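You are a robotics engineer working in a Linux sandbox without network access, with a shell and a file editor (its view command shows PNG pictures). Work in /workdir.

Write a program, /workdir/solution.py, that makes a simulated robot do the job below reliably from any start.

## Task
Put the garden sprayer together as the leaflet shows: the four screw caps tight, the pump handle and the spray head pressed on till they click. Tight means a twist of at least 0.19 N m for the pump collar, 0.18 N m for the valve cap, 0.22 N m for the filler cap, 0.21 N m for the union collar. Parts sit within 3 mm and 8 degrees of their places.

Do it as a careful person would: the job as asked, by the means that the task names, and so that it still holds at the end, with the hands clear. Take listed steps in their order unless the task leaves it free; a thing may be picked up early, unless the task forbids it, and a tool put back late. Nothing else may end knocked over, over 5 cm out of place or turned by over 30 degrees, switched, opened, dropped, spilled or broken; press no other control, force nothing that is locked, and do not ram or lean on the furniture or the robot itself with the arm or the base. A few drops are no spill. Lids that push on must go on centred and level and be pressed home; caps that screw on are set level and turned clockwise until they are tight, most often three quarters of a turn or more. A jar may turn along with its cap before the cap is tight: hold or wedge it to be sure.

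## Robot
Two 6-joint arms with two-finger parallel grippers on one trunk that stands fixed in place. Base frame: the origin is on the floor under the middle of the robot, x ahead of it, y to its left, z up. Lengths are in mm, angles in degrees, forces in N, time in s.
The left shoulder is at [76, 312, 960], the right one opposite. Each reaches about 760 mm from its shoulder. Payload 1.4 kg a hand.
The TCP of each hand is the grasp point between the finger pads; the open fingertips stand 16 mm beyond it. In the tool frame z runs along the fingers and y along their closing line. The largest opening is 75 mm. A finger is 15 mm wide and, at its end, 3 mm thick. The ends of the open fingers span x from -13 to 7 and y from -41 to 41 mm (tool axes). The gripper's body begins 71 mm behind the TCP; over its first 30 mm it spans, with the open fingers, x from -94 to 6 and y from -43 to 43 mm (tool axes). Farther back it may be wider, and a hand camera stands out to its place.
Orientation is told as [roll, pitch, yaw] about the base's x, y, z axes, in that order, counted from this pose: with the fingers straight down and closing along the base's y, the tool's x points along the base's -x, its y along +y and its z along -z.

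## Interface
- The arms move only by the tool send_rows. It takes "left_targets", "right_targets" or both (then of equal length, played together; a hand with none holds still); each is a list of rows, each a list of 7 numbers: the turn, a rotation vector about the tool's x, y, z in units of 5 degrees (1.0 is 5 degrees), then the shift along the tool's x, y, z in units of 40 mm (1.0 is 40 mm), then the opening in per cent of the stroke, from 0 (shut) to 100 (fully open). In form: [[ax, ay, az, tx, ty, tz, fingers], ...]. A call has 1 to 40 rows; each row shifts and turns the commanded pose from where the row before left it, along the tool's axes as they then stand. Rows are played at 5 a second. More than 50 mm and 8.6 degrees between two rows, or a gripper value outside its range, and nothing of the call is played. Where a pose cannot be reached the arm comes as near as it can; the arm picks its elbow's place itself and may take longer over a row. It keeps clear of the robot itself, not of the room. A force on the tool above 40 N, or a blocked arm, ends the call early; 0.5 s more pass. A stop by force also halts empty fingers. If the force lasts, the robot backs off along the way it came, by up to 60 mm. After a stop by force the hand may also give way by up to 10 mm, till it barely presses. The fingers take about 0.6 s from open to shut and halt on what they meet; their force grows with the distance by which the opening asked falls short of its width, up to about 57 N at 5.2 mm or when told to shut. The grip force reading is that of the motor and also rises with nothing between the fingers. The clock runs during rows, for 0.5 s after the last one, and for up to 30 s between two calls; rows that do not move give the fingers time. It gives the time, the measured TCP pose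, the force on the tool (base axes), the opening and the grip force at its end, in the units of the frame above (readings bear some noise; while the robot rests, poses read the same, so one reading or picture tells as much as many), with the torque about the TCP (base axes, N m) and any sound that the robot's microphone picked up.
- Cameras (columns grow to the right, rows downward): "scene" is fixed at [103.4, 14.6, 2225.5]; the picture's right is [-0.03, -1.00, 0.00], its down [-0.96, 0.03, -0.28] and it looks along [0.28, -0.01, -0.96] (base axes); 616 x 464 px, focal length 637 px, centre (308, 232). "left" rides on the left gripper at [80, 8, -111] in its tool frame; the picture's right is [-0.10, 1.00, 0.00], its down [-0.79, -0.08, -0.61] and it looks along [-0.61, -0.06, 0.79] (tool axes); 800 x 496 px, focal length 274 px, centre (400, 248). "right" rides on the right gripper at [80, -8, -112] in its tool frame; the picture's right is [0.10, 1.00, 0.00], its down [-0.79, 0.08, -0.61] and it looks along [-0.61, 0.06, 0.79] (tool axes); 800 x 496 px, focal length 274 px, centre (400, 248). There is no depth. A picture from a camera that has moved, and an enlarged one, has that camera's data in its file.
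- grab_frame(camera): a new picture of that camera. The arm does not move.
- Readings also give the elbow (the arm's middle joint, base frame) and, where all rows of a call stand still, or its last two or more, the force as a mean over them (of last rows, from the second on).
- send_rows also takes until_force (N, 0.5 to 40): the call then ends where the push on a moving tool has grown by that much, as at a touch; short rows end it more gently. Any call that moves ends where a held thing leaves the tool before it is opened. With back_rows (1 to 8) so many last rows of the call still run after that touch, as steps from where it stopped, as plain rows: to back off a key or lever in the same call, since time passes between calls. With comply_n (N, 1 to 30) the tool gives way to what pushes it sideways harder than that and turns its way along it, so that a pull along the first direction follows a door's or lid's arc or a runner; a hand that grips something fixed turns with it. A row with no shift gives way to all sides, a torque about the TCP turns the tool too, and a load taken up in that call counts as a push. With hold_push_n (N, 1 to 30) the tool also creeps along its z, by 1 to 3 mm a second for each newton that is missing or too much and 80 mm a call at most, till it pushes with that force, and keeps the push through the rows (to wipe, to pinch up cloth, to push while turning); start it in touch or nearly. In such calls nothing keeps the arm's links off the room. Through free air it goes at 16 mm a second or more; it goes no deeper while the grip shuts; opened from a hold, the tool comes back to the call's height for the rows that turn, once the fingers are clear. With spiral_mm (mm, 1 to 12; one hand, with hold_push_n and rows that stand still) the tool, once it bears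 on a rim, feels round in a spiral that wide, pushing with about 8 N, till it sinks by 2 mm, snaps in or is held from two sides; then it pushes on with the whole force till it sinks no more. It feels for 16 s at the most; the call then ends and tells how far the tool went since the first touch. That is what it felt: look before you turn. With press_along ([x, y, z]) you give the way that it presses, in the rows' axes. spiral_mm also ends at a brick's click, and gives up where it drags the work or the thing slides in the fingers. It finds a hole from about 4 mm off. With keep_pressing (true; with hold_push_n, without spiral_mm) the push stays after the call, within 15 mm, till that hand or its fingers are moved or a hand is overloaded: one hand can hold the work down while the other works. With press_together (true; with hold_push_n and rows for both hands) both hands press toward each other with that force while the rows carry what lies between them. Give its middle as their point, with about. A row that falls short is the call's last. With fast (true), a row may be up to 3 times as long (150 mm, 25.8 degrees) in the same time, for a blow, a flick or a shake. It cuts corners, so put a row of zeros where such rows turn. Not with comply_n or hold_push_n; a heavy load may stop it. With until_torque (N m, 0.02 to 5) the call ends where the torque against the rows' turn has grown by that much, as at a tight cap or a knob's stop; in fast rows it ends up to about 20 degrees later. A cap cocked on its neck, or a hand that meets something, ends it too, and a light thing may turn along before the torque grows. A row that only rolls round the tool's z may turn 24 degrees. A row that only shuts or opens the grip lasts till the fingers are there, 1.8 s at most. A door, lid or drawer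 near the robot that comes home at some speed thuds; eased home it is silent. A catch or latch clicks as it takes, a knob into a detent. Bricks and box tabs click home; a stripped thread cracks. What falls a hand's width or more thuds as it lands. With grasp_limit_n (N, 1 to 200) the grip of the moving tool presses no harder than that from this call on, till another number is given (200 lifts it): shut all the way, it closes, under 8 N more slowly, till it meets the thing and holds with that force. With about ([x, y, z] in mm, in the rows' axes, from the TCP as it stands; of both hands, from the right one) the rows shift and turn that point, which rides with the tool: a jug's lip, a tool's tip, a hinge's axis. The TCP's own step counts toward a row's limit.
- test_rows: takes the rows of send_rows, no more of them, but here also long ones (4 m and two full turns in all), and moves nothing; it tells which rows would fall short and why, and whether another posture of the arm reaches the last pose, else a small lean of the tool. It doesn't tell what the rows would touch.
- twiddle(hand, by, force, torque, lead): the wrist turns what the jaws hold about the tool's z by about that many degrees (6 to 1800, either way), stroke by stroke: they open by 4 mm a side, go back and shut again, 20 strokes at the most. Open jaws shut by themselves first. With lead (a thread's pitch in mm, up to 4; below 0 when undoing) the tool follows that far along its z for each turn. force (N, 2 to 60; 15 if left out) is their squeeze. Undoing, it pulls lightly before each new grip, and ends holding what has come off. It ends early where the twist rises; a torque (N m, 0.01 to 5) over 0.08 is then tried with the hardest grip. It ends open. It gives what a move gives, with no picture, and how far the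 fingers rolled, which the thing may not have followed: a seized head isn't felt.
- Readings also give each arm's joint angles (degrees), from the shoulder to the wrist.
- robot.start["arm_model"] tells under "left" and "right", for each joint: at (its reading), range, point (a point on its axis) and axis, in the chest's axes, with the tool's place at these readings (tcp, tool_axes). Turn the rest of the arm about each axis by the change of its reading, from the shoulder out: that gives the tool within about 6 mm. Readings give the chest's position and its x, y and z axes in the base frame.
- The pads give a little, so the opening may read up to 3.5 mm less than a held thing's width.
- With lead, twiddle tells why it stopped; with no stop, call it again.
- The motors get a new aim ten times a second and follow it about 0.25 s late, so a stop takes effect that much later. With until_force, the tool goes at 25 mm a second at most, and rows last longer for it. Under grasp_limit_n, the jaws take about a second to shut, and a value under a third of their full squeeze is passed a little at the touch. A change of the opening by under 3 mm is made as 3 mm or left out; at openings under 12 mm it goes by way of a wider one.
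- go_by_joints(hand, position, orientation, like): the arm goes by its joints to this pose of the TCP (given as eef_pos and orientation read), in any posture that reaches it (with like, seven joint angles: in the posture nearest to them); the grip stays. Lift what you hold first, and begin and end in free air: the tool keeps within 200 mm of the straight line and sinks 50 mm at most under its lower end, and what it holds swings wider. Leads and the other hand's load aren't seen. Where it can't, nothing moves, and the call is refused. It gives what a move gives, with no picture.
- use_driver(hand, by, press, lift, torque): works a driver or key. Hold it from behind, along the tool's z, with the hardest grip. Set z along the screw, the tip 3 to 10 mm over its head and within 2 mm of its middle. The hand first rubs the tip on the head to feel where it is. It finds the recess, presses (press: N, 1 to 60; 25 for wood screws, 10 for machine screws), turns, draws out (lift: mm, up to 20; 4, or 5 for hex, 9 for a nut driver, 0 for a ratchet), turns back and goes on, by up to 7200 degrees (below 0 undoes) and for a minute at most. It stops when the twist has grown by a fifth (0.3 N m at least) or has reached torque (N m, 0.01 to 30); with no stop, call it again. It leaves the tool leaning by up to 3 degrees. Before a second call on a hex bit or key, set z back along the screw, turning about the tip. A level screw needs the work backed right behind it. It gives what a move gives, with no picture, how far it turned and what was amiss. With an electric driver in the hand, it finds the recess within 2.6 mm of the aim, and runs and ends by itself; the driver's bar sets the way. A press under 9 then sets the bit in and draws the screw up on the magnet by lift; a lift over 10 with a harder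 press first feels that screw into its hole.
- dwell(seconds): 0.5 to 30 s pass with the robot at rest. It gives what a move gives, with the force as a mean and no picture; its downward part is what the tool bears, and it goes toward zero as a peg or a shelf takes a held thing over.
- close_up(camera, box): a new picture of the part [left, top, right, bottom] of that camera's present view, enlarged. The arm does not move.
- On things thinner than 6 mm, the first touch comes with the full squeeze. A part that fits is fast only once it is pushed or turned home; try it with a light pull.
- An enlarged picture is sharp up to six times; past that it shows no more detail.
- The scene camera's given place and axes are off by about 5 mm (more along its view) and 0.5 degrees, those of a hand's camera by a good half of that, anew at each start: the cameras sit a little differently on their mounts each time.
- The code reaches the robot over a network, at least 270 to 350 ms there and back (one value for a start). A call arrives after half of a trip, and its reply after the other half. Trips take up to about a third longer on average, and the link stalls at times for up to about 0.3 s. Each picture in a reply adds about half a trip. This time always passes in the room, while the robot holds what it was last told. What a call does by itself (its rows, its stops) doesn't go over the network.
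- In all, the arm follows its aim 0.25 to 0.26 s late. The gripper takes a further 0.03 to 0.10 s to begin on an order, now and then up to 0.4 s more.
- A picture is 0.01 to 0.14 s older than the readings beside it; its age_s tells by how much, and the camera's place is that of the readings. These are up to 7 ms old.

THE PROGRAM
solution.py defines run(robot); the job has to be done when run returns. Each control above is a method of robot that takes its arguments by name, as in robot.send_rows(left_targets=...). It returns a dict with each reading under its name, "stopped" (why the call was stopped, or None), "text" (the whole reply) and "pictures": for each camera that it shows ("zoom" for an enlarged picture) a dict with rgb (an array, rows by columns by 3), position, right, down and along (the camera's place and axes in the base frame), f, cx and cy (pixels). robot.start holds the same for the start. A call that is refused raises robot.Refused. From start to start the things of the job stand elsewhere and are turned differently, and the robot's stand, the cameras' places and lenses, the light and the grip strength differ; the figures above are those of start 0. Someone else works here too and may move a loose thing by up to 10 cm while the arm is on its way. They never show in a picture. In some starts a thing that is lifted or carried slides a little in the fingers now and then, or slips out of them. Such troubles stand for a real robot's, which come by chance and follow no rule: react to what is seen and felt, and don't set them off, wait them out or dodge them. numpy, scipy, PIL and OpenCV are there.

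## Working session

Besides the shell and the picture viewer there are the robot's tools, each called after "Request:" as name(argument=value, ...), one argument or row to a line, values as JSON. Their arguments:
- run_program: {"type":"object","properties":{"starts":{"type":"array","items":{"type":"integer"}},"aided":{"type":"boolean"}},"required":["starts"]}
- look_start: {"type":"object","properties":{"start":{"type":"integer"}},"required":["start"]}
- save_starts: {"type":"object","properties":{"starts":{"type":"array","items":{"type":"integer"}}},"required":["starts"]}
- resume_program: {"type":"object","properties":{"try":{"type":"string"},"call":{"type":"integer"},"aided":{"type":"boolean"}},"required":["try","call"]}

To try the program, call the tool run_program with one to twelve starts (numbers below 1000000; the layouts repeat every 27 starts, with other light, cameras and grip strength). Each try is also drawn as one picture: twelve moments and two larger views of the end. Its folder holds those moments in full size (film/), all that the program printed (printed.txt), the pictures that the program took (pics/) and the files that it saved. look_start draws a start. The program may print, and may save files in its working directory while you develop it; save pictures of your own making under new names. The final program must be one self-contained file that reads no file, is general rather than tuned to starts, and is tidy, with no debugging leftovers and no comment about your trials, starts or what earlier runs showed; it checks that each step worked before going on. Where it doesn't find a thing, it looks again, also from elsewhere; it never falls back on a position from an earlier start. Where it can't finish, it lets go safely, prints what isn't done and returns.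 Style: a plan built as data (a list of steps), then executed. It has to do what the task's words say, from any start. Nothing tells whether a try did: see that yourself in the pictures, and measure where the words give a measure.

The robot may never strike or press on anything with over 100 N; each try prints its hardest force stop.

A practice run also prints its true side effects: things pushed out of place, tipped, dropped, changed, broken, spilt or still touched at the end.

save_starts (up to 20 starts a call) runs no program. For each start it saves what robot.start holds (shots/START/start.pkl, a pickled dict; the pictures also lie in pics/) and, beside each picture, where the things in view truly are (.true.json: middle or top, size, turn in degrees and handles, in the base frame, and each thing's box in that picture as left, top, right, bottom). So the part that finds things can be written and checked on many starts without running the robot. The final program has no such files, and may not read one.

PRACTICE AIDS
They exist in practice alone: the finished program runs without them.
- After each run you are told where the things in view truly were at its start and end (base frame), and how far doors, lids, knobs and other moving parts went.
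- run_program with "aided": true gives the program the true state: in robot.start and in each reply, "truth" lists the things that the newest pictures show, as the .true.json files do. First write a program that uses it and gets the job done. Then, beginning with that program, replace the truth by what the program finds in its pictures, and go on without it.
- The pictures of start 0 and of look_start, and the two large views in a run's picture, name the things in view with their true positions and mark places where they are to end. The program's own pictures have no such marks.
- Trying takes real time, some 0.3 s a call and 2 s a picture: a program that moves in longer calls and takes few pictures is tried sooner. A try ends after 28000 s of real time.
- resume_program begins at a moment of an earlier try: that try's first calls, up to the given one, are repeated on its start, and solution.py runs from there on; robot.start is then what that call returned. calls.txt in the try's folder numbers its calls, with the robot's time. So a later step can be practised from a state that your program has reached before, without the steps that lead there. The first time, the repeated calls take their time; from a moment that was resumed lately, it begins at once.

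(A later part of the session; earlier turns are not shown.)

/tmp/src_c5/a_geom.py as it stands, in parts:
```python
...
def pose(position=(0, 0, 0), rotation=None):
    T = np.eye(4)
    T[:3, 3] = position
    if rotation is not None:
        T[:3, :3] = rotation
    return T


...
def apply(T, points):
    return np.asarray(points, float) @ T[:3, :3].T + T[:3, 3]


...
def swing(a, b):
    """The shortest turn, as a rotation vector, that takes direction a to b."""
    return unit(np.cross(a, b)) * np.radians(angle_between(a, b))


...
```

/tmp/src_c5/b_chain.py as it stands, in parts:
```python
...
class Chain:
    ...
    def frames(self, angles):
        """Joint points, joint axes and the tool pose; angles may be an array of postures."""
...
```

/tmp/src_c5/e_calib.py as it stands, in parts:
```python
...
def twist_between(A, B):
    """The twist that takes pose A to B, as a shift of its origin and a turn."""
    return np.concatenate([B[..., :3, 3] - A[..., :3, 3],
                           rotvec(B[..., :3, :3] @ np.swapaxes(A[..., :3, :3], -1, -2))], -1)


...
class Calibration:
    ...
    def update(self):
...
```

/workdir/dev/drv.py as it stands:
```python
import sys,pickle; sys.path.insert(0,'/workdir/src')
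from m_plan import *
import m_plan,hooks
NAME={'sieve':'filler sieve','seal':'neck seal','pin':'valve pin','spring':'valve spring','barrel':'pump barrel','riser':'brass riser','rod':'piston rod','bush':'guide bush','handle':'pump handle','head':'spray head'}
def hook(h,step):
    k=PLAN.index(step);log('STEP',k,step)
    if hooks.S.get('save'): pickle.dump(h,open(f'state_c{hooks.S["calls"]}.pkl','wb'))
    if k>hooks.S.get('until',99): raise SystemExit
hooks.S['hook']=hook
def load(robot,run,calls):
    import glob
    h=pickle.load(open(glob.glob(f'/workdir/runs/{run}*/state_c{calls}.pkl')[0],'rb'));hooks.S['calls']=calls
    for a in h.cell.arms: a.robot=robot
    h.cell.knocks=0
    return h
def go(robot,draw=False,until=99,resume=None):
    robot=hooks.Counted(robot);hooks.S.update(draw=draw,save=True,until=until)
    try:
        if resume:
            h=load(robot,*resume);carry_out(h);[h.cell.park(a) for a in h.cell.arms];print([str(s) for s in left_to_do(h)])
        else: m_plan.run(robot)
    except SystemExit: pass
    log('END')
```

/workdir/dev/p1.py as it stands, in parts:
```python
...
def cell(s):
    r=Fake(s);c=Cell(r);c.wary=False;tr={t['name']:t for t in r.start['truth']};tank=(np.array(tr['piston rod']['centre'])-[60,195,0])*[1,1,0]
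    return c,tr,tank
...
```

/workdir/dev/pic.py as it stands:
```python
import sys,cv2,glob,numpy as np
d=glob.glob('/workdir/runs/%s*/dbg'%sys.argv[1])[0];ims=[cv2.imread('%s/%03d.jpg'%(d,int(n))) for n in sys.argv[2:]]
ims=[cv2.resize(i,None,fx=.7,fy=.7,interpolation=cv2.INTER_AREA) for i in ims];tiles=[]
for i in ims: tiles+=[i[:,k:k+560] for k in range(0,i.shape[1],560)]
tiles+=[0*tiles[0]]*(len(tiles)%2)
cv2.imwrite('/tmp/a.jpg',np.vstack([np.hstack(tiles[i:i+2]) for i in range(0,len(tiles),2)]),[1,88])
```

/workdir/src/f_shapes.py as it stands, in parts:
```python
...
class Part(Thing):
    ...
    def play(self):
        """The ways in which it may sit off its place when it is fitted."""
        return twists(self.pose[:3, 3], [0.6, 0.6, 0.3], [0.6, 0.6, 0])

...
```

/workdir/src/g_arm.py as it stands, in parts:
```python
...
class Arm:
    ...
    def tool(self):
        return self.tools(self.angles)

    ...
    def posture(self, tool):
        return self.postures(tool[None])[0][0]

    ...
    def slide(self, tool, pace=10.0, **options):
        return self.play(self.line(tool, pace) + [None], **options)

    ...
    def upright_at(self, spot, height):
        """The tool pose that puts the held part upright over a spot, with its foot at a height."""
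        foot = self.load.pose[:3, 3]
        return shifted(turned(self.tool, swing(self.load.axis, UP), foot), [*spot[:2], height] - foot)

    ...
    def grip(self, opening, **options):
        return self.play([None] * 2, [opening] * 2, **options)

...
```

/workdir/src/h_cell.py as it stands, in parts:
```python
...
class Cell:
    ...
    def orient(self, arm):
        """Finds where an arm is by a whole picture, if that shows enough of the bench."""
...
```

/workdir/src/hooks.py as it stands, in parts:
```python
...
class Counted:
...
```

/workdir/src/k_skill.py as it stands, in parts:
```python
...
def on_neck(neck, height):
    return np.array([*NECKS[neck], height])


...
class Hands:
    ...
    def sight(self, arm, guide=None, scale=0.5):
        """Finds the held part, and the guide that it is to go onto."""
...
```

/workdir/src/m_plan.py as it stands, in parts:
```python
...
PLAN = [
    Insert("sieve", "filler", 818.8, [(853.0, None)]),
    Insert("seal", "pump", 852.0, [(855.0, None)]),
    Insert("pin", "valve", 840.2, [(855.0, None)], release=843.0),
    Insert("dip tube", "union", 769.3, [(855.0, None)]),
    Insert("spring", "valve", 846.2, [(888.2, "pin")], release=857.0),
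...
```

View /tmp/a.jpg

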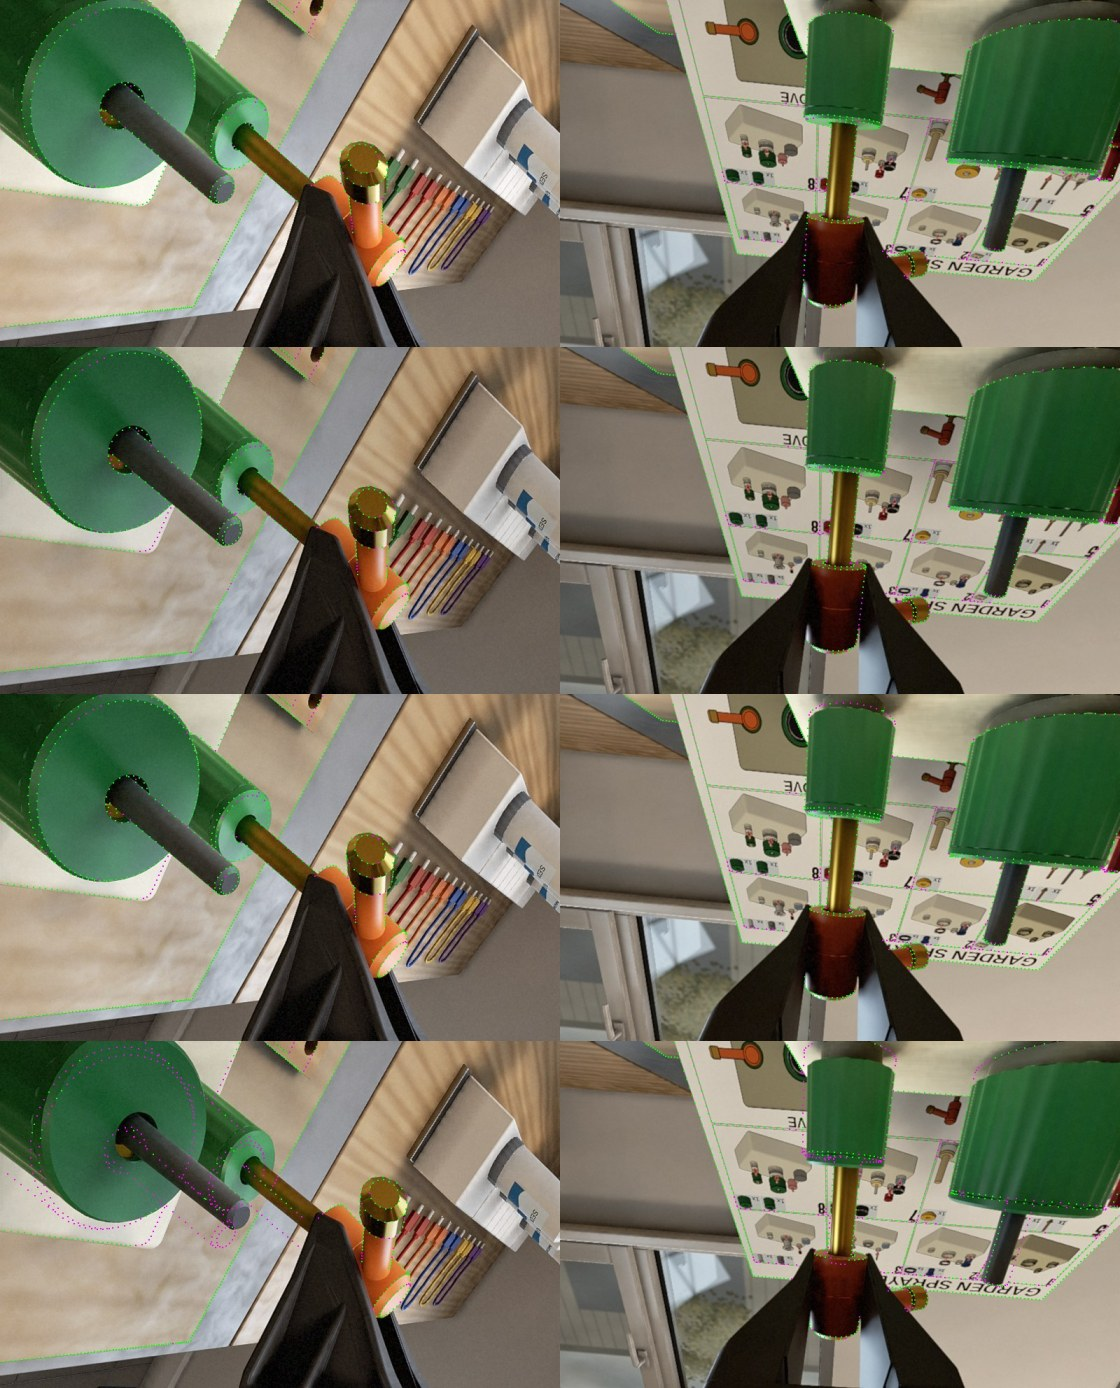

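```bash
cd /workdir; grep -l "snap" runs/*/log.txt runs/*/printed.txt 2>/dev/null; for f in $(grep -l "snap" runs/*/log.txt runs/*/printed.txt 2>/dev/null); do echo == $f; grep -B22 -A8 "snap" $f | cut -c1-200 | head -70; done
```

```text
runs/021_start1/log.txt
== runs/021_start1/log.txt
[ 891  55 c914]   orient right (0.735357917570499, 461) (1.8073002335806203, 0.2538142730664122)
[ 891  55 c914]   pic 53 
[ 894  57 c916]   pic 54 
[ 894  57 c916]   sight (0.8405797101449275, 138) (0.9710144927536232, 69) off [ -2.36   1.01 935.06] guide [-0.65  0.98] lean [-0.09  0.04] F [0.  0.3 0.8] hand [17.73 -0.24 21.35]
[ 896  57 c917]    approach [-0.06 -1.06  1.18] 0.14 [ 0.09  0.21  0.41 -1.23 -0.54  0.23]
[ 897  57 c918]    approach [0.21 0.21 0.11] 0.19 [ 0.02  0.42 -0.17 -0.68  0.46  0.23]
[ 900  58 c920]   pic 55 
[ 900  58 c920]   sight (0.8382352941176471, 136) (0.9491525423728814, 59) off [  0.19   0.75 928.06] guide [-0.58  0.71] lean [0.25 0.18] F [-0.4  0.4  1.2] hand [17.61 -0.26 21.49]
[ 906  59 c923]   pic 56 
[ 906  59 c923]   sight (0.8993288590604027, 149) None off [ -0.15   1.13 918.87] guide None lean [-0.08 -0.08] F [ 0.8 -0.2  0.5] hand [17.55 -0.25 21.69]
[ 906  59 c923] SAVED sethandle
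[ 909  59 c925] press [ -0.48   0.49 914.51] [-0.  0.  1.] short [ 0.06 -0.21 -1.  ] [0.7 0.1 1.1] (array([ -1.,   2., 929.]), -178.0, 0, 914.0) ['stopped', 'text', 'time_s', 'truth', 'pictures']
[ 911  59 c926] press [ -0.74   0.7  912.62] [-0.  0.  1.] short [-0.2   0.01 -0.39] [ 0.4  0.7 -0.7] (array([ -1.,   2., 927.]), -178.0, 0, 912.0) ['stopped', 'text', 'time_s', 'truth', 'pictures']
[ 913  59 c927] press [ -0.64   0.65 909.81] [-0. -0.  1.] short [-0.06 -0.08 -0.69] [-2.5  1.5  0.3] (array([ -1.,   2., 924.]), -178.0, 0, 909.0) ['stopped', 'text', 'time_s', 'truth', 'pictures']
[ 915  59 c928] press [  0.97  -0.73 909.77] [-0.01  0.01  1.  ] short [ 1.36 -1.31  1.73] [-0.6  1.1  1.6] (array([  1.,   1., 925.]), -178.0, 0, 909.0) ['stopped', 'text', 'time_s', 'truth', 'pictur
[ 918  59 c929] press [  2.8   -2.3  909.01] [-0.02  0.01  1.  ] short [ 2.89 -2.62  3.38] [-4.7  3.1  3.6] (array([  2.,  -1., 925.]), -178.0, 1, 909.0) ['stopped', 'text', 'time_s', 'truth', 'pictur
[ 922  59 c930] press [  2.68  -2.2  908.26] [-0.02  0.01  1.  ] short [ 2.78 -2.52  5.14] [-4.3  4.1  5. ] (array([  3.,  -1., 925.]), -178.0, 1, 909.0) ['stopped', 'text', 'time_s', 'truth', 'pictur
[ 926  59 c931] press [  3.06  -2.53 908.18] [-0.02  0.02  1.  ] short [ 3.09 -2.79  7.53] [-2.4  1.3  9.4] (array([  3.,  -1., 925.]), -178.0, 1, 909.0) ['stopped', 'text', 'time_s', 'truth', 'pictur
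[ 930  59 c932] press [  3.17  -2.62 906.49] [-0.02  0.02  1.  ] short [ 3.13 -2.82  8.32] [-3.5  2.3 10.8] (array([  3.,  -1., 924.]), -178.0, 2, 909.0) ['stopped', 'text', 'time_s', 'truth', 'pictur
[ 934  59 c933] press [  4.08  -3.4  906.72] [-0.03  0.02  1.  ] short [ 3.93 -3.5  11.02] [-7.1  6.3  9.5] (array([  3.,  -2., 924.]), -178.0, 1, 908.0) ['stopped', 'text', 'time_s', 'truth', 'pictur
[ 939  59 c934] press [  4.11  -3.42 904.51] [-0.03  0.03  1.  ] short [ 3.82 -3.4  11.28] [-5.   4.7 14.5] (array([  4.,  -2., 923.]), -178.0, 2, 907.0) ['stopped', 'text', 'time_s', 'truth', 'pictur
[ 945  59 c935] press [  4.28  -3.57 904.71] [-0.03  0.03  1.  ] short [ 3.97 -3.53 13.96] [-7.4  5.1 15.6] (array([  4.,  -2., 923.]), -178.0, 1, 908.0) ['stopped', 'text', 'time_s', 'truth', 'pictur
[ 951  59 c936]   TEXT heard: snap
[ 951  59 c936] press [  4.93  -4.12 903.95] [-0.04  0.03  1.  ] short [ 4.53 -4.01 15.67] [-7.6  6.2 16.3] (array([  4.,  -3., 923.]), -178.0, 1, 907.0) ['stopped', 'text', 'time_s', 'heard', 'truth'
[ 956  59 c937] press [  5.47  -4.91 903.58] [-0.04  0.03  1.  ] short [ 5.   -4.73 17.78] [-9.5  8.4 19. ] (array([  4.,  -3., 923.]), -178.0, 2, 907.0) ['stopped', 'text', 'time_s', 'truth', 'pictur
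[ 962  59 c938] press [  6.31  -5.46 902.74] [-0.04  0.04  1.  ] short [ 5.68 -5.15 19.39] [-13.3  10.   19.5] (array([  5.,  -4., 923.]), -178.0, 3, 906.0) ['stopped', 'text', 'time_s', 'truth', 'pic
[ 969  59 c939] press [  6.9   -5.83 902.98] [-0.05  0.04  1.  ] short [ 6.2  -5.47 22.11] [-13.7  12.9  21.4] (array([  5.,  -4., 923.]), -178.0, 4, 906.0) ['stopped', 'text', 'time_s', 'truth', 'pic
[ 973  60 c941]   pic 57 
[ 973  60 c941]   sight (0.5605095541401274, 157) None off [  3.81  -3.8  904.28] guide None lean [1.84 2.27] F [-13.7  12.9  21.4] hand [18.04 -0.21 19.01]
[ 979  61 c943]   pic 58 
[ 979  61 c943]   sight (0.5471698113207547, 159) None off [  3.6   -3.65 904.37] guide None lean [1.96 2.42] F [-13.7  12.9  21.4] hand [18.15 -0.22 18.78]
```

```bash
cd /workdir; python - <<'E'
import json
for s in range(27):
    d=json.load(open(f'shots/{s}/pics/000_scene.true.json'))
    d=d if isinstance(d,list) else d.get('things',d)
    T={t['name']:t for t in d}
    k=T['sprayer tank']['centre'];h=T.get('spray head')
    print(s,k[:2],h and ([h['centre'][0]-k[0],h['centre'][1]-k[1],h['centre'][2]],h['yaw'],h['tilt'],h['foot_top_z']))
E
cat > solution.py <<'E'
import sys; sys.path.insert(0,'/workdir/dev')
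from drv import *
GIVE=np.array([0.12,0.12,0.12,5.2,5.2,5.2])
def jac(arm,point):
    p,a,t=arm.chain.frames(arm.motors)
    point=apply(t@inv(arm.tool),point)
    return np.hstack([np.cross(a,point-p)/1000,a])
def note(arm,tag):
    tau=jac(arm,arm.tool[:3,3])@np.r_[arm.force,arm.moment]
    log(tag,'foot',arm.load.pose[:3,3]-on_neck('union',0),'lean',np.degrees(swing(arm.load.axis,UP))[:2],'F',arm.force,'M',arm.moment,'err',arm.aim-arm.motors,'tau',tau)
def run(robot):
    robot=hooks.Counted(robot);hooks.S.update(draw=True)
    hands=load(robot,'027',896);cell=hands.cell;arm=cell.arms[1];part=arm.load
    spot=PLAN[17].spot(cell,'riser')
    arm.slide(arm.upright_at(spot,917),2.0,touching=True);note(arm,917)
    arm.grip(0,grasp_limit_n=200)
    start=arm.upright_at(spot,917);steer=np.zeros(6);rest=np.zeros(3)
    for force in list(np.arange(1.5,30,1.5))+[30,30,30,24,18,12,6,3,0,0]:
        goal=pose([*(start[:2,3]+steer[:2]),arm.tool[2,3]-0.5*(force>0)],rot(steer[3:])@start[:3,:3])
        halted=arm.play([arm.posture(goal)+GIVE*(jac(arm,part.pose[:3,3])[:,2]*-force),None],touching=True)
        note(arm,force)
        side=arm.force[:2];steer[:2]+=0.25*(side-np.clip(side,-1,1))
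        steer[3:]+=0.5*twist_between(arm.tool,start)[3:]
        log('    steer',steer*[1,1,1,57,57,57])
        if halted: break
        if force in(15,30): cell.orient(arm);hands.sight(arm)
    cell.orient(arm);hands.sight(arm)
E
```

```text
Traceback (most recent call last):
  File "<stdin>", line 6, in <module>
KeyError: 'sprayer tank'
```

Request:
resume_program(
  try="027_start2",
  call=896,
)

```text
start 2: the program crashed; ended at 2111 s after 19 calls; force stops 0; side effects: gs head is still touched; picture: runs/028_start2/film.png
truly, at the start (base frame, mm): neck seal middle [390.0, 118.0, 768.0], turned -114.0 degrees; pump barrel middle [722.0, 182.0, 808.0], turned -117.0 degrees; piston rod middle [660.0, 62.0, 832.0], turned -90.0 degrees; guide bush middle [519.0, 36.0, 770.0], turned 161.0 degrees; valve pin middle [448.0, 127.0, 786.0], turned -22.0 degrees; valve spring middle [408.0, 25.0, 772.0], turned 131.0 degrees; filler sieve middle [409.0, -188.0, 783.0], turned 19.0 degrees; dip tube middle [660.0, -323.0, 811.0], turned -90.0 degrees; brass riser middle [480.0, -118.0, 793.0], turned -87.0 degrees; pump collar middle [575.0, 132.0, 783.0], turned -90.0 degrees; pump handle middle [477.0, 184.0, 777.0], turned 94.0 degrees; valve cap middle [464.0, 35.0, 775.0], turned 100.0 degrees; filler cap middle [467.0, -249.0, 774.0], turned 2.0 degrees; union collar middle [497.0, -348.0, 778.0], turned 42.0 degrees; spray head middle [396.0, -311.0, 773.0], turned 68.0 degrees; sprayer tank middle [600.0, -133.0, 809.0], turned -90.0 degrees
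truly, at the end (base frame, mm): piston rod middle [602.0, -133.0, 854.0], turned -103.0 degrees; valve pin middle [642.0, -57.0, 864.0], turned -48.0 degrees; brass riser middle [601.0, -209.0, 889.0], turned -105.0 degrees; pump collar middle [601.0, -133.0, 865.0], turned -114.0 degrees; pump handle middle [477.0, 184.0, 777.0], turned 94.0 degrees; valve cap middle [643.0, -57.0, 857.0], turned 65.0 degrees; filler cap middle [571.0, -57.0, 854.0], turned 15.0 degrees; union collar middle [601.0, -209.0, 860.0], turned 40.0 degrees; spray head middle [614.0, -187.0, 927.0], turned 59.0 degrees; sprayer tank middle [601.0, -133.0, 809.0], turned -90.0 degrees; garden sprayer board middle [645.0, -133.0, 773.0], turned -90.0 degrees; leaflet middle [802.0, -133.0, 895.0], turned -90.0 degrees
Traceback (most recent call last):
  File "solution.py", line 26, in run
    if force in(15,30): cell.orient(arm);hands.sight(arm)
                                         ~~~~~~~~~~~^^^^^
  File "/workdir/src/k_skill.py", line 179, in sight
    raise Trouble(f"the {part.name} isn't seen in the hand")
g_arm.Trouble: the head isn't seen in the hand
```

```bash
cd /workdir; cut -c1-260 runs/028_start2/log.txt; python dev/pic.py 028 1 2 4;  python - <<'E'
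import json
for s in range(27):
    d=json.load(open(f'shots/{s}/pics/000_scene.true.json'))
    d=d if isinstance(d,list) else d.get('things',d)
    T={t['name']:t for t in d}
    k=T.get('sprayer tank',{'centre':[0,0,0]})['centre'];h=T.get('spray head')
    print(s,k[:2],h and ([h['centre'][0]-k[0],h['centre'][1]-k[1],h['centre'][2]],h['yaw'],h['tilt'],h['foot_top_z']))
E
```

```text
[  50   0 c897] 917 foot [  0.41   0.77 917.8 ] lean [-0.1   0.41] F [-1.  -0.6  1.9] M [0.01 0.04 0.04] err [-0.07  0.3  -0.02 -0.69 -0.5  -0.42] tau [-0.19 -0.92 -0.45 -0.24 -0.06 -0.02]
[  55   0 c899] 1.5 foot [ -0.28   0.41 916.78] lean [-0.03  0.27] F [1.5 0.7 1.5] M [ 0.01 -0.03 -0.02] err [ 0.1   0.44 -0.36  2.43 -0.26  0.21] tau [ 0.21 -0.86 -1.09 -0.54  0.07  0.05]
[  55   0 c899]     steer [ 0.12  0.    0.   -0.01  0.13 -0.01]
[  57   0 c900] 3.0 foot [ -0.47   0.37 916.28] lean [0.02 0.07] F [2.  0.1 2.6] M [-0.04 -0.07  0.03] err [ 0.03  0.61 -0.23  3.93 -0.1   0.15] tau [-0.1  -1.47 -1.66 -0.84 -0.02 -0.04]
[  57   0 c900]     steer [ 0.38  0.    0.   -0.    0.17 -0.02]
[  59   0 c901] 4.5 foot [ -0.99   0.57 914.83] lean [ 0.04 -0.2 ] F [1.2 0.1 3.9] M [ 0.   -0.12 -0.01] err [ 0.05  0.73 -0.24  5.42  0.38  0.15] tau [-0.07 -2.18 -2.04 -1.08 -0.05  0.01]
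[  59   0 c901]     steer [ 0.42  0.    0.    0.02  0.07 -0.08]
[  61   0 c902] 6.0 foot [ -2.28   0.7  912.99] lean [ 0.07 -0.22] F [2.8 0.5 6.8] M [-0.01 -0.05  0.02] err [-0.05  1.01 -0.24  7.11 -0.03  0.14] tau [ 0.02 -3.66 -3.61 -1.82  0.    0.02]
[  61   0 c902]     steer [ 0.88  0.    0.    0.05 -0.04 -0.14]
[  63   0 c903] 7.5 foot [ -3.12   0.57 907.39] lean [ 0.2  -0.94] F [ 3.8 -0.4  6.1] M [-0.03 -0.07  0.  ] err [-0.05  0.9  -0.22  8.01  0.49  0.05] tau [-0.56 -3.35 -3.55 -1.78 -0.18 -0.03]
[  63   0 c903]     steer [ 1.57  0.    0.    0.15 -0.51 -0.19]
[  65   0 c904] 9.0 foot [ -2.93   0.64 902.99] lean [ 0.15 -0.82] F [-6.  -1.2 14.5] M [-0.02 -0.01 -0.02] err [-0.02  1.3   0.27  8.77  0.59  0.08] tau [-0.11 -7.25 -4.15 -2.32 -0.31 -0.04]
[  65   0 c904]     steer [ 0.32 -0.05  0.    0.22 -0.92 -0.24]
[  67   0 c905] 10.5 foot [ -1.86   0.13 900.53] lean [-0.02  0.3 ] F [-8.3 -1.2 17. ] M [-0.04  0.06  0.  ] err [ 0.08  1.19  0.42 11.31  0.89  0.16] tau [ 0.12 -8.36 -4.41 -2.57 -0.29 -0.06]
[  67   0 c905]     steer [-1.5  -0.1   0.    0.21 -0.77 -0.17]
[  69   0 c906] 12.0 foot [ -2.46  -0.   899.74] lean [-0.07  0.52] F [-5.5  0.  18.5] M [-0.02  0.06  0.  ] err [ 0.14  1.29  0.62 13.39  0.97  0.13] tau [ 0.5  -9.26 -5.85 -3.26 -0.12  0.02]
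[  69   0 c906]     steer [-2.62 -0.1   0.    0.18 -0.51 -0.1 ]
[  72   0 c907] 13.5 foot [ -2.68  -0.05 899.06] lean [-0.04  0.4 ] F [-5.3 -0.7 18.5] M [ 0.   -0.03 -0.06] err [ 0.11  1.21  0.88 15.27  1.03  0.14] tau [ 0.06 -9.35 -5.94 -3.35 -0.3   0.02]
[  72   0 c907]     steer [-3.7  -0.1   0.    0.15 -0.31 -0.03]
[  74   0 c908] 15.0 foot [ -4.55  -0.59 896.42] lean [ 0.08 -0.04] F [-0.6  0.1 17.2] M [-0.03 -0.1  -0.03] err [ 0.03  1.23  0.8  16.95  1.33  0.14] tau [ 0.08 -8.92 -6.8  -3.66 -0.19  0.02]
[  74   0 c908]     steer [-3.7  -0.1   0.    0.19 -0.32  0.06]
[  76   1 c909]   orient right (0.2944550669216061, 523) (5.258929130695459, 1.3220344320380095)
[  76   1 c909]   pic 1 
[  82   2 c911]   pic 2 
[  82   2 c911]   sight (0.509090909090909, 165) None off [ -1.22  -0.02 897.82] guide None lean [-0.45  0.21] F [-0.6  0.1 17.2] hand [ 6.66 -0.07 10.02]
[  87   4 c913]   pic 3 
[  87   4 c913]   sight (0.4967741935483871, 155) None off [ -0.64   0.61 899.38] guide None lean [-0.37  1.03] F [-0.6  0.1 17.2] hand [ 6.55 -0.03 10.18]
[  93   5 c915]   pic 4 
[  93   5 c915]   sight (0.47368421052631576, 152) None off [  0.62  -0.18 900.69] guide None lean [-3.89  4.4 ] F [-0.6  0.1 17.2] hand [ 4.78 -0.51 12.78]
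0 [0, 0] ([574.0, -357.0, 768.0], 132.0, 90, [747.0, 790.0])
1 [0, 0] ([404.0, -268.0, 773.0], 92.0, 90, [757.0, 789.0])
2 [600.0, -133.0] ([-204.0, -178.0, 773.0], 68.0, 90, [757.0, 789.0])
3 [450.0, 17.0] ([-78.0, -296.0, 773.0], 106.0, 88, [756.0, 789.0])
4 [550.0, -133.0] ([-85.0, -318.0, 770.0], 111.0, 89, [747.0, 792.0])
5 [0, 0] ([415.0, -290.0, 773.0], 141.0, 90, [757.0, 789.0])
6 [500.0, 17.0] ([-34.0, -304.0, 773.0], 14.0, 90, [757.0, 789.0])
7 [0, 0] ([392.0, -176.0, 770.0], 1.0, 90, [747.0, 794.0])
8 [500.0, -133.0] ([-127.0, -244.0, 773.0], -142.0, 90, [757.0, 789.0])
9 [500.0, -133.0] ([-165.0, -258.0, 773.0], -39.0, 90, [757.0, 789.0])
10 [0, 0] ([530.0, -312.0, 769.0], 167.0, 67, [747.0, 791.0])
11 [550.0, -83.0] ([-25.0, -296.0, 773.0], 47.0, 90, [757.0, 789.0])
12 [0, 0] ([351.0, -428.0, 773.0], -99.0, 90, [757.0, 789.0])
13 [0, 0] ([432.0, -289.0, 773.0], -34.0, 90, [757.0, 789.0])
14 [0, 0] ([441.0, -305.0, 773.0], -34.0, 90, [757.0, 789.0])
15 [450.0, -83.0] ([-11.0, -167.0, 773.0], -63.0, 90, [757.0, 789.0])
16 [550.0, -33.0] ([-126.0, 14.0, 773.0], -79.0, 90, [757.0, 789.0])
17 [500.0, -83.0] ([-174.0, -253.0, 773.0], -46.0, 90, [757.0, 789.0])
18 [0, 0] ([559.0, -303.0, 768.0], -50.0, 90, [744.0, 791.0])
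19 [550.0, -133.0] ([-36.0, -265.0, 773.0], -31.0, 90, [757.0, 789.0])
20 [0, 0] ([480.0, -369.0, 773.0], 1.0, 90, [757.0, 789.0])
21 [550.0, -133.0] ([-14.0, -333.0, 767.0], 147.0, 90, [748.0, 785.0])
22 [550.0, -133.0] ([-72.0, -254.0, 773.0], 16.0, 90, [757.0, 789.0])
23 [0, 0] ([613.0, -324.0, 767.0], -23.0, 120, [740.0, 794.0])
24 [0, 0] ([550.0, -304.0, 767.0], 58.0, 90, [748.0, 786.0])
25 [550.0, -133.0] ([-16.0, -288.0, 773.0], -68.0, 90, [756.0, 789.0])
26 [500.0, 17.0] ([-15.0, -253.0, 773.0], 127.0, 90, [757.0, 789.0])
```

View /tmp/a.jpg

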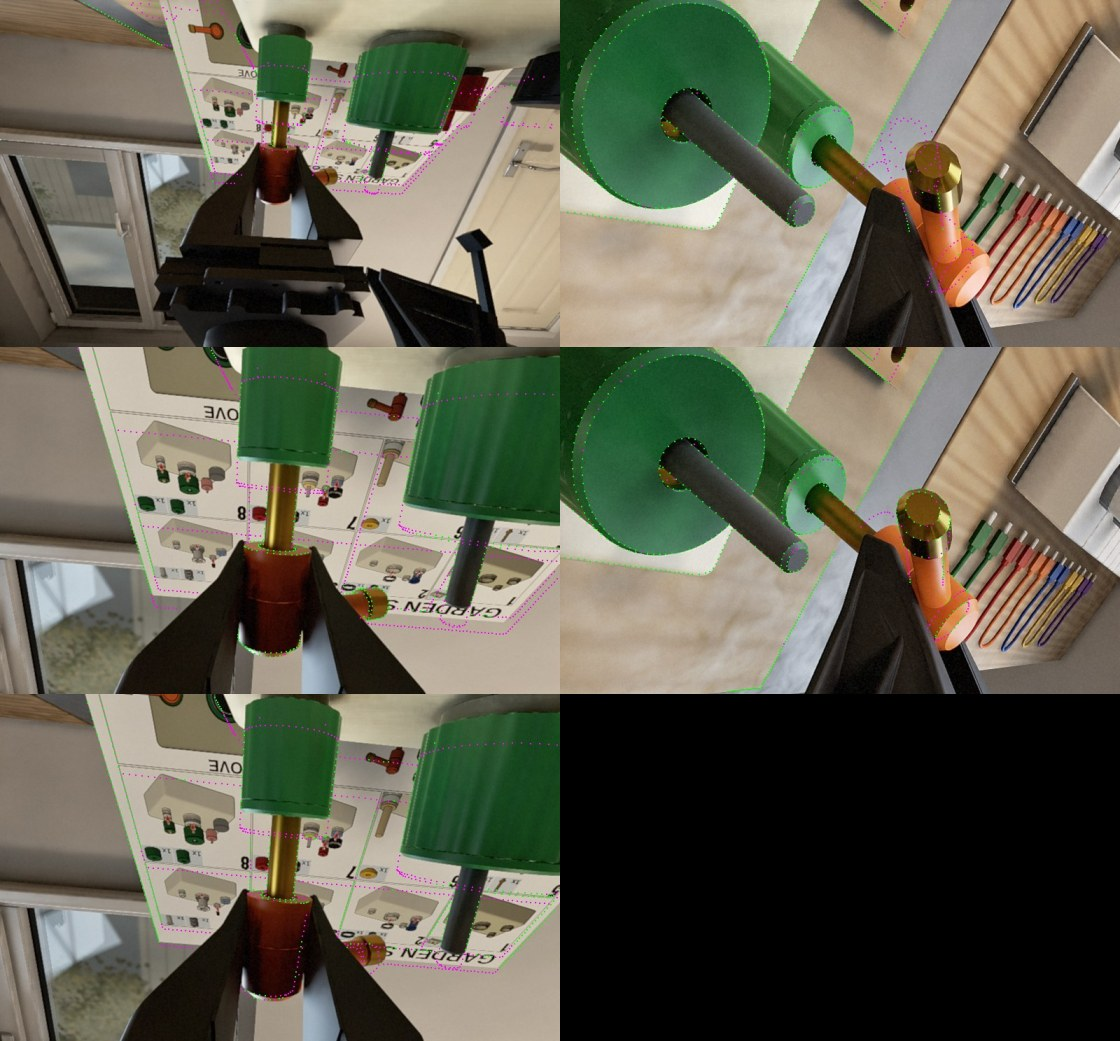

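```bash
cd /workdir; ls runs/028_start2/pics runs/027_start2/pics | tr '\n' ' '; cat dev/fake.py | head -40; sed -n 1,60p src/d_fit.py
```

```text
runs/027_start2/pics: 945_right.json 945_right.png 946_zoom.json 946_zoom.png 949_zoom.json 949_zoom.png 954_right.json 954_right.png 956_left.json 956_left.png 957_zoom.json 957_zoom.png 958_zoom.json 958_zoom.png 962_zoom.json 962_zoom.png 963_zoom.json 963_zoom.png 973_zoom.json 973_zoom.png 974_zoom.json 974_zoom.png 983_zoom.json 983_zoom.png 984_zoom.json 984_zoom.png 987_right.json 987_right.png 988_zoom.json 988_zoom.png 989_zoom.json 989_zoom.png 991_right.json 991_right.png 992_zoom.json 992_zoom.png 993_zoom.json 993_zoom.png  runs/028_start2/pics: 964_zoom.json 964_zoom.png 977_right.json 977_right.png 978_zoom.json 978_zoom.png 979_zoom.json 979_zoom.png 980_zoom.json 980_zoom.png 981_zoom.json 981_zoom.png 982_zoom.json 982_zoom.png 983_zoom.json 983_zoom.png """A kinematic stand-in for the robot with black pictures, to catch plain errors."""
import sys,pickle,json;sys.path.insert(0,'/workdir/src')
from g_arm import *
class Fake:
    Refused=type('Refused',(Exception,),{})
    def __init__(s,n):
        s.start=pickle.load(open(f'/workdir/shots/{n}/start.pkl','rb'));s.r=dict(s.start,stopped=None,text='')
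        T={}
        for k in('scene','left','right'):
            j=json.load(open(f'/workdir/shots/{n}/pics/000_{k}.true.json'))
            for t in(j if isinstance(j,list) else j['things']):T[t['name']]=t
        s.start['truth']=list(T.values())
    def send_rows(s,**k):
        for h in('left','right'):
            if h+'_targets' in k:
                T=pose(s.r[h+'_eef_pos'],Rotation.from_euler('xyz',s.r[h+'_orientation'],degrees=True).as_matrix()@TOOL_DOWN)
                assert len(k[h+'_targets'])<=40
                for r in k[h+'_targets']:
                    r=np.array(r);assert np.linalg.norm(r[3:6])*40<50 and np.linalg.norm(r[:3])*5<8.6
                    T=T@pose(r[3:6]*40,rot(np.radians(r[:3]*5)))
                s.r[h+'_eef_pos']=T[:3,3];s.r[h+'_orientation']=Rotation.from_matrix(T[:3,:3]@TOOL_DOWN).as_euler('xyz',degrees=True);s.r[h+'_gripper_width']=r[6]*.75
        return dict(s.r)
    def grab_frame(s,camera): p=dict(s.start['pictures'][camera]);p['rgb']=0*p['rgb'];return dict(pictures={camera:p})
    def close_up(s,camera,box):
        p=dict(s.start['pictures'][camera]);z=p['rgb'].shape[1]/(box[2]-box[0]);p.update(rgb=0*p['rgb'],f=p['f']*z,cx=(p['cx']-box[0])*z,cy=(p['cy']-box[1])*z);return dict(pictures={"zoom":p},truth=[])
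if __name__=='__main__':
    import os;os.makedirs('/tmp/fk',exist_ok=True);os.chdir('/tmp/fk');os.system('rm -f log.txt');sys.path.insert(0,'/workdir')
    import solution,hooks,d_fit;hooks.S['draw']=False
    Arm.BANDS=np.zeros(6);Arm.PLAY=np.zeros(6);d_fit.Fit.support=lambda s,*a,**k:(.9,100)
    import k_skill
    def close(self,arm,part,width,*a,**k): arm.grip(width)
    k_skill.Fitter.close=close
    solution.run(Fake(int(sys.argv[1])))
from c_solids import *
import cv2

# --------------------------------------------------------------------------------------
# Fitting things and cameras to the edges in pictures
# --------------------------------------------------------------------------------------


class View:
    """A picture and the best known pose of its camera. Its blinds hide things in it alone."""

    def __init__(self, picture, place, blinds=()):
        self.rgb, self.f = picture["rgb"], picture["f"]
        self.middle = np.array([picture["cx"], picture["cy"]])
        self.size = np.array(self.rgb.shape[1::-1])
        self.pose, self.blinds, self.heed = place, list(blinds), 1.0
        self.forget()

    @property
    def eye(self):
        return self.pose[:3, 3]

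    def project(self, points):
        p = apply(inv(self.pose), points)
        return self.middle + self.f * p[..., :2] / np.maximum(p[..., 2:], 1e-3), p[..., 2]

    def rays(self, pixels):
        flat = (np.asarray(pixels, float) - self.middle) / self.f
        return np.concatenate([flat, np.ones(flat.shape[:-1] + (1,))], -1) @ self.pose[:3, :3].T

    def shows(self, pixels, border=3):
        return np.all((pixels > border) & (pixels < self.size - border), axis=-1)

    def smooth(self, sigma):
        sigma = float(0.8 * 1.5 ** np.round(np.log(max(sigma, 0.8) / 0.8) / np.log(1.5)))
        if sigma not in self.blurred:
            self.blurred = {sigma: cv2.GaussianBlur(self.rgb.astype(np.float32), (0, 0), sigma)}
        return self.blurred[sigma]

    def grain(self, blur):
        """The strength of the edges at each pixel, as a vector at twice their normal's angle."""
        if blur not in self.grains:
            image = self.smooth(blur)
            scale = 2.5 * blur / (image.mean(2) + 25)
            dx, dy = (cv2.Sobel(image, -1, *order, ksize=1) / 2 for order in ((1, 0), (0, 1)))
            xx, yy, xy = (dx * dx).sum(2), (dy * dy).sum(2), (dx * dy).sum(2)
            size = np.sqrt(xx + yy) + 1e-6
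            strength = self.heed * size * scale / (size * scale + 0.15)
            self.grains = {blur: np.dstack([xx - yy, 2 * xy]) * (strength / size ** 2)[..., None]}
        return self.grains[blur].astype(np.float32, copy=False)

    def forget(self):
        self.blurred, self.grains = {}, {}

    def cut(self, point, radius):
        """The piece of this view round a point, with two pixels a mm at the most."""
        middle, depth = self.project(point)
        low = np.clip(middle - radius * self.f / depth, 0, self.size - 8).astype(int)
        high = np.clip(middle + radius * self.f / depth, low + 8, self.size).astype(int)
        scale = min(1.0, 2 * depth / self.f)
```

```bash
cd /workdir; sed -n 60,268p src/d_fit.py
```

```text
        scale = min(1.0, 2 * depth / self.f)
        rgb = cv2.resize(self.rgb[low[1]:high[1], low[0]:high[0]], None, fx=scale, fy=scale,
                         interpolation=cv2.INTER_AREA)
        cx, cy = (self.middle - low) * scale
        return View(dict(rgb=rgb, f=self.f * scale, cx=cx, cy=cy), self.pose, self.blinds)

    def sees(self, points, things):
        """Which of the points are in the picture and not hidden."""
        pixels, depth = self.project(points)
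        seen = self.shows(pixels) & (depth > 30)
        for thing in self.blinds + list(things):
            seen[seen] = ~thing.hides(self.eye, points[seen])
        return seen


def sample(image, pixels):
    """Image values at an array of pixel positions."""
    flat = pixels.reshape(-1, 2).astype(np.float32) - 0.5
    padded = np.pad(flat, ((0, -len(flat) % 512 or 512), (0, 0))).reshape(-1, 512, 2)
    values = cv2.remap(image, padded, None, cv2.INTER_LINEAR, borderMode=cv2.BORDER_REPLICATE)
    return values.reshape(-1, *image.shape[2:])[:len(flat)].reshape(pixels.shape[:-1] + image.shape[2:])


class Edges:
    """The edge samples of a thing that a view shows."""

    def __init__(self, view, thing, others, step=7.0, most=500):
        centre = apply(thing.pose, np.mean([s.centre for s in thing.solids], axis=0))
        spacing = step * max(np.linalg.norm(centre - view.eye), 80.0) / view.f
        points, along, normals, kinds = thing.edges(view.eye, max(spacing, 0.8))
        pixels, depth = view.project(points)
        keep = np.nonzero(view.shows(pixels) & (depth > 30))[0]
        keep = keep[::1 + len(keep) // (2 * most)]
        for other in [thing] + [t for t in list(others) + view.blinds if t is not thing]:
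            lift = 0.08 if other is thing else 0.3
            keep = keep[~other.hides(view.eye, points[keep] + lift * normals[keep])]
        self.view, self.thing = view, thing
        self.points, self.kinds = points[keep], kinds[keep]
        self.pixels, self.depth = pixels[keep], depth[keep]
        self.along = unit(view.project(self.points + 0.1 * along[keep])[0] - self.pixels)
        across = self.along[:, ::-1] * [1, -1]
        outward = view.project(self.points + 0.1 * normals[keep])[0] - self.pixels
        self.across = across * np.where(np.sum(across * outward, 1) < 0, -1, 1)[:, None]

    def __len__(self):
        return len(self.points)

    def slopes(self):
        """Pixels that each sample moves across its edge per unit of a twist (shift, turn)."""
        flat = (self.pixels - self.view.middle) / self.view.f
        local = np.column_stack([self.across, -np.sum(self.across * flat, 1)])
        pull = (local * (self.view.f / self.depth)[:, None]) @ self.view.pose[:3, :3].T
        return np.hstack([pull, np.cross(self.points, pull)])

    def peaks(self, reach, count=5):
        """Offsets in pixels and strengths (0 to 1) of the picture's edges across each sample."""
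        step = max(1.0, reach / 30)
        offsets = np.arange(-np.ceil(reach / step) - 5, np.ceil(reach / step) + 6) * step
        image = self.view.smooth(0.7 * step)
        line = self.pixels[:, None] + offsets[:, None] * self.across[:, None]
        ahead, behind = (sample(image, line + side * 2 * step * self.along[:, None]) for side in (1, -1))
        colours = (ahead + behind + sample(image, line)) / 3
        change = np.linalg.norm(colours[:, 4:-2] - colours[:, 2:-4], axis=2)
        aslant = np.linalg.norm(ahead - behind, axis=2)[:, 3:-3]
        grey = colours.mean(2)
        dip = np.minimum(grey[:, 6:], grey[:, :-6]) - grey[:, 3:-3]
        valley = (grey[:, 6:] + grey[:, :-6]) / 2 - grey[:, 3:-3]
        printed = (self.kinds == PRINTED)[:, None]
        response = np.where(printed, valley, change)
        contrast = np.where(printed, 2 * dip, change - 0.6 * aslant) / (grey[:, 3:-3] + 25)
        left, mid, right = response[:, :-2], response[:, 1:-1], response[:, 2:]
        strength = np.maximum(contrast[:, 1:-1] - 0.02, 0)
        strength = strength / (strength + 0.15) * ((mid >= left) & (mid > right))
        strength = strength * self.view.shows(line[:, 4:-4], 2)
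        where = offsets[4:-4] + step * 0.5 * (left - right) / np.minimum(left - 2 * mid + right, -1e-6)
        best = np.argsort(-strength, axis=1)[:, :count]
        return np.take_along_axis(where, best, 1), np.take_along_axis(strength, best, 1), step


def twists(centre, shift, turn, axes=None):
    """The ways a body may be off, one standard deviation each: mm along and degrees about axes."""
    axes = np.eye(3) if axes is None else axes[:3, :3]
    shifts = (axes * shift).T
    turns = (axes * np.radians(turn)).T
    ways = np.vstack([np.hstack([shifts, 0 * shifts]), np.hstack([np.cross(centre, turns), turns])])
    return ways[np.abs(ways).sum(1) > 0].T


def twisted(T, twist):
    """A pose moved by a twist, which is small where the pose stands."""
    shift = twist[:3] + np.cross(twist[3:], T[:3, 3])
    return pose(T[:3, 3] + shift, rot(twist[3:]) @ T[:3, :3])


class Fit:
    """Moves views and things till the things' edges lie on those in the pictures.

    Each freedom is a list of views and things that move together, and their twists. The fit
    looks for edges within each of the reaches (mm) in turn.
    """

    def __init__(self, views, things, freedoms, reaches=(3.0, 1.2), others=(), step=7.0):
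        self.views, self.things, self.step = views, things, step
        self.hiding = list(things) + list(others)
        self.ways, start = {}, 0
        count = sum(ways.shape[1] for _, ways in freedoms)
        for members, ways in freedoms:
            for member in members:
                self.ways.setdefault(member, np.zeros((6, count)))[:, start:start + ways.shape[1]] = ways
            start += ways.shape[1]
        self.moved, self.spread = np.zeros(count), np.eye(count)
        self.groups, self.hits = [], []
        for turn, reach in enumerate(reaches):
            self.settle(reach, search=turn == 0)

    def settle(self, reach, search):
        still = np.zeros((6, len(self.moved)))
        groups = [Edges(v, t, self.hiding, self.step) for v in self.views for t in self.things if t.crisp]
        self.groups = [g for g in groups if len(g)]
        if not self.groups:
            return
        columns = []
        for g in self.groups:
            scale = g.view.f / g.depth
            span = max(reach * np.median(scale), 3.0)
            where, strength, step = g.peaks(span)
            slopes = g.slopes() @ (self.ways.get(g.thing, still) - self.ways.get(g.view, still))
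            trust = np.where(g.kinds == CREASE, 0.5, 1.0) / np.sqrt(1 + len(g) / 40)
            columns.append((where, strength, slopes, np.full(len(g), span),
                            np.hypot(0.6 * step, 0.15 * scale), trust))
        where, strength, slopes, span, noise, trust = (np.concatenate(c) for c in zip(*columns))

        def merit(moves, width):
            miss = (where[None] - (moves @ slopes.T)[..., None]) / width[:, None]
            found = (strength * np.exp(-0.5 * miss ** 2)).max(2)
            return found @ trust - 0.15 * np.sum((moves + self.moved) ** 2, 1)

        def climb(move, widths):
            for width in widths:
                miss = where - (slopes @ move)[:, None]
                pull = strength ** 2 * np.exp(-0.5 * (miss / width[:, None]) ** 2)
                total = pull.sum(1)
                weight = trust * total / (total + 0.04) / width ** 2
                normal = (slopes.T * weight) @ slopes + np.eye(len(move))
                offset = (pull * miss).sum(1) / (total + 1e-12)
                move = move + np.linalg.solve(normal, slopes.T @ (weight * offset) - move - self.moved)
            return move, normal

        starts = np.zeros((1, len(self.moved)))
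        if search:
            guesses = np.random.default_rng(0).normal(size=(240, len(self.moved))) * 1.2
            scores = np.concatenate([merit(g, np.maximum(span / 5, noise)) for g in np.split(guesses, 8)])
            starts = np.vstack([starts, guesses[np.argsort(-scores)[:5]]])
        widths = [np.maximum(span * share, noise) for share in (.35, .3, .25, .2, .15, .1, .07, .05, 0, 0)]
        climbs = [climb(start, widths) for start in starts]
        move, normal = climbs[int(np.argmax(merit(np.array([c[0] for c in climbs]), 1.5 * noise)))]
        self.moved += move
        self.spread = np.linalg.inv(normal)
        for member, ways in self.ways.items():
            member.pose = twisted(member.pose, ways @ move)
        miss = (where - (slopes @ move)[:, None]) / noise[:, None]
        hits = ((strength > 0.2) & (np.abs(miss) < 2.2)).any(1)
        self.hits = np.split(hits, np.cumsum([len(g) for g in self.groups])[:-1])

    def support(self, thing=None, view=None):
        """The share of outline samples that met an edge, and how many were in view."""
        hits = [h[g.kinds != CREASE] for g, h in zip(self.groups, self.hits)
                if thing in (None, g.thing) and view in (None, g.view)]
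        hits = np.concatenate(hits) if hits else np.zeros(0)
        return (float(hits.mean()) if len(hits) else 0.0), len(hits)

    def shows(self, part):
        """Whether each view that should show a fair piece of a part bears it out."""
        shares = [self.support(part, view) for view in self.views]
        return self.support(part)[1] >= 20 and all(share >= part.crispness or count < 25 for share, count in shares)

    def doubt(self, member, centre):
        """Covariance of the shift of a point of a member, and of its turn."""
        ways = self.ways[member]
        ways = np.vstack([ways[:3] + np.cross(ways[3:].T, centre).T, ways[3:]])
        return ways @ self.spread @ ways.T

    def knowledge(self, member):
        """The inverse covariance, from the pictures alone, of a member that is free in all ways."""
        ways = self.ways[member]
        used = np.abs(ways).sum(0) > 0
        ways = np.vstack([ways[:3] + np.cross(ways[3:].T, member.pose[:3, 3]).T, ways[3:]])[:, used]
        back = np.linalg.inv(ways)
        return back.T @ (np.linalg.inv(self.spread[np.ix_(used, used)]) - np.eye(6)) @ back


def likeness(view, edges, moves, blur):
    """How well the edges lie on the picture's after each of an array of rigid moves."""
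    points, across = (np.concatenate([getattr(e, name) for e in edges]) for name in ("points", "across"))
    doubled = np.column_stack([across[:, 0] ** 2 - across[:, 1] ** 2, 2 * across[:, 0] * across[:, 1]])
    scores = []
    for batch in np.array_split(moves, 1 + len(moves) * len(points) // 200000):
        pixels = view.project(points @ np.swapaxes(batch[:, :3, :3], 1, 2) + batch[:, None, :3, 3])[0]
        found = np.sum(sample(view.grain(blur), pixels) * doubled, 2)
        scores.append(np.mean(found * view.shows(pixels), 1))
    return np.concatenate(scores)


def moves_of(twists_, centre):
    """Rigid moves for an array of twists that are small at the centre."""
    moves = np.tile(np.eye(4), (len(twists_), 1, 1))
    moves[:, :3, :3] = rot(twists_[:, 3:])
    moves[:, :3, 3] = centre + twists_[:, :3] + np.cross(twists_[:, 3:], centre) - moves[:, :3, :3] @ centre
    return moves
```

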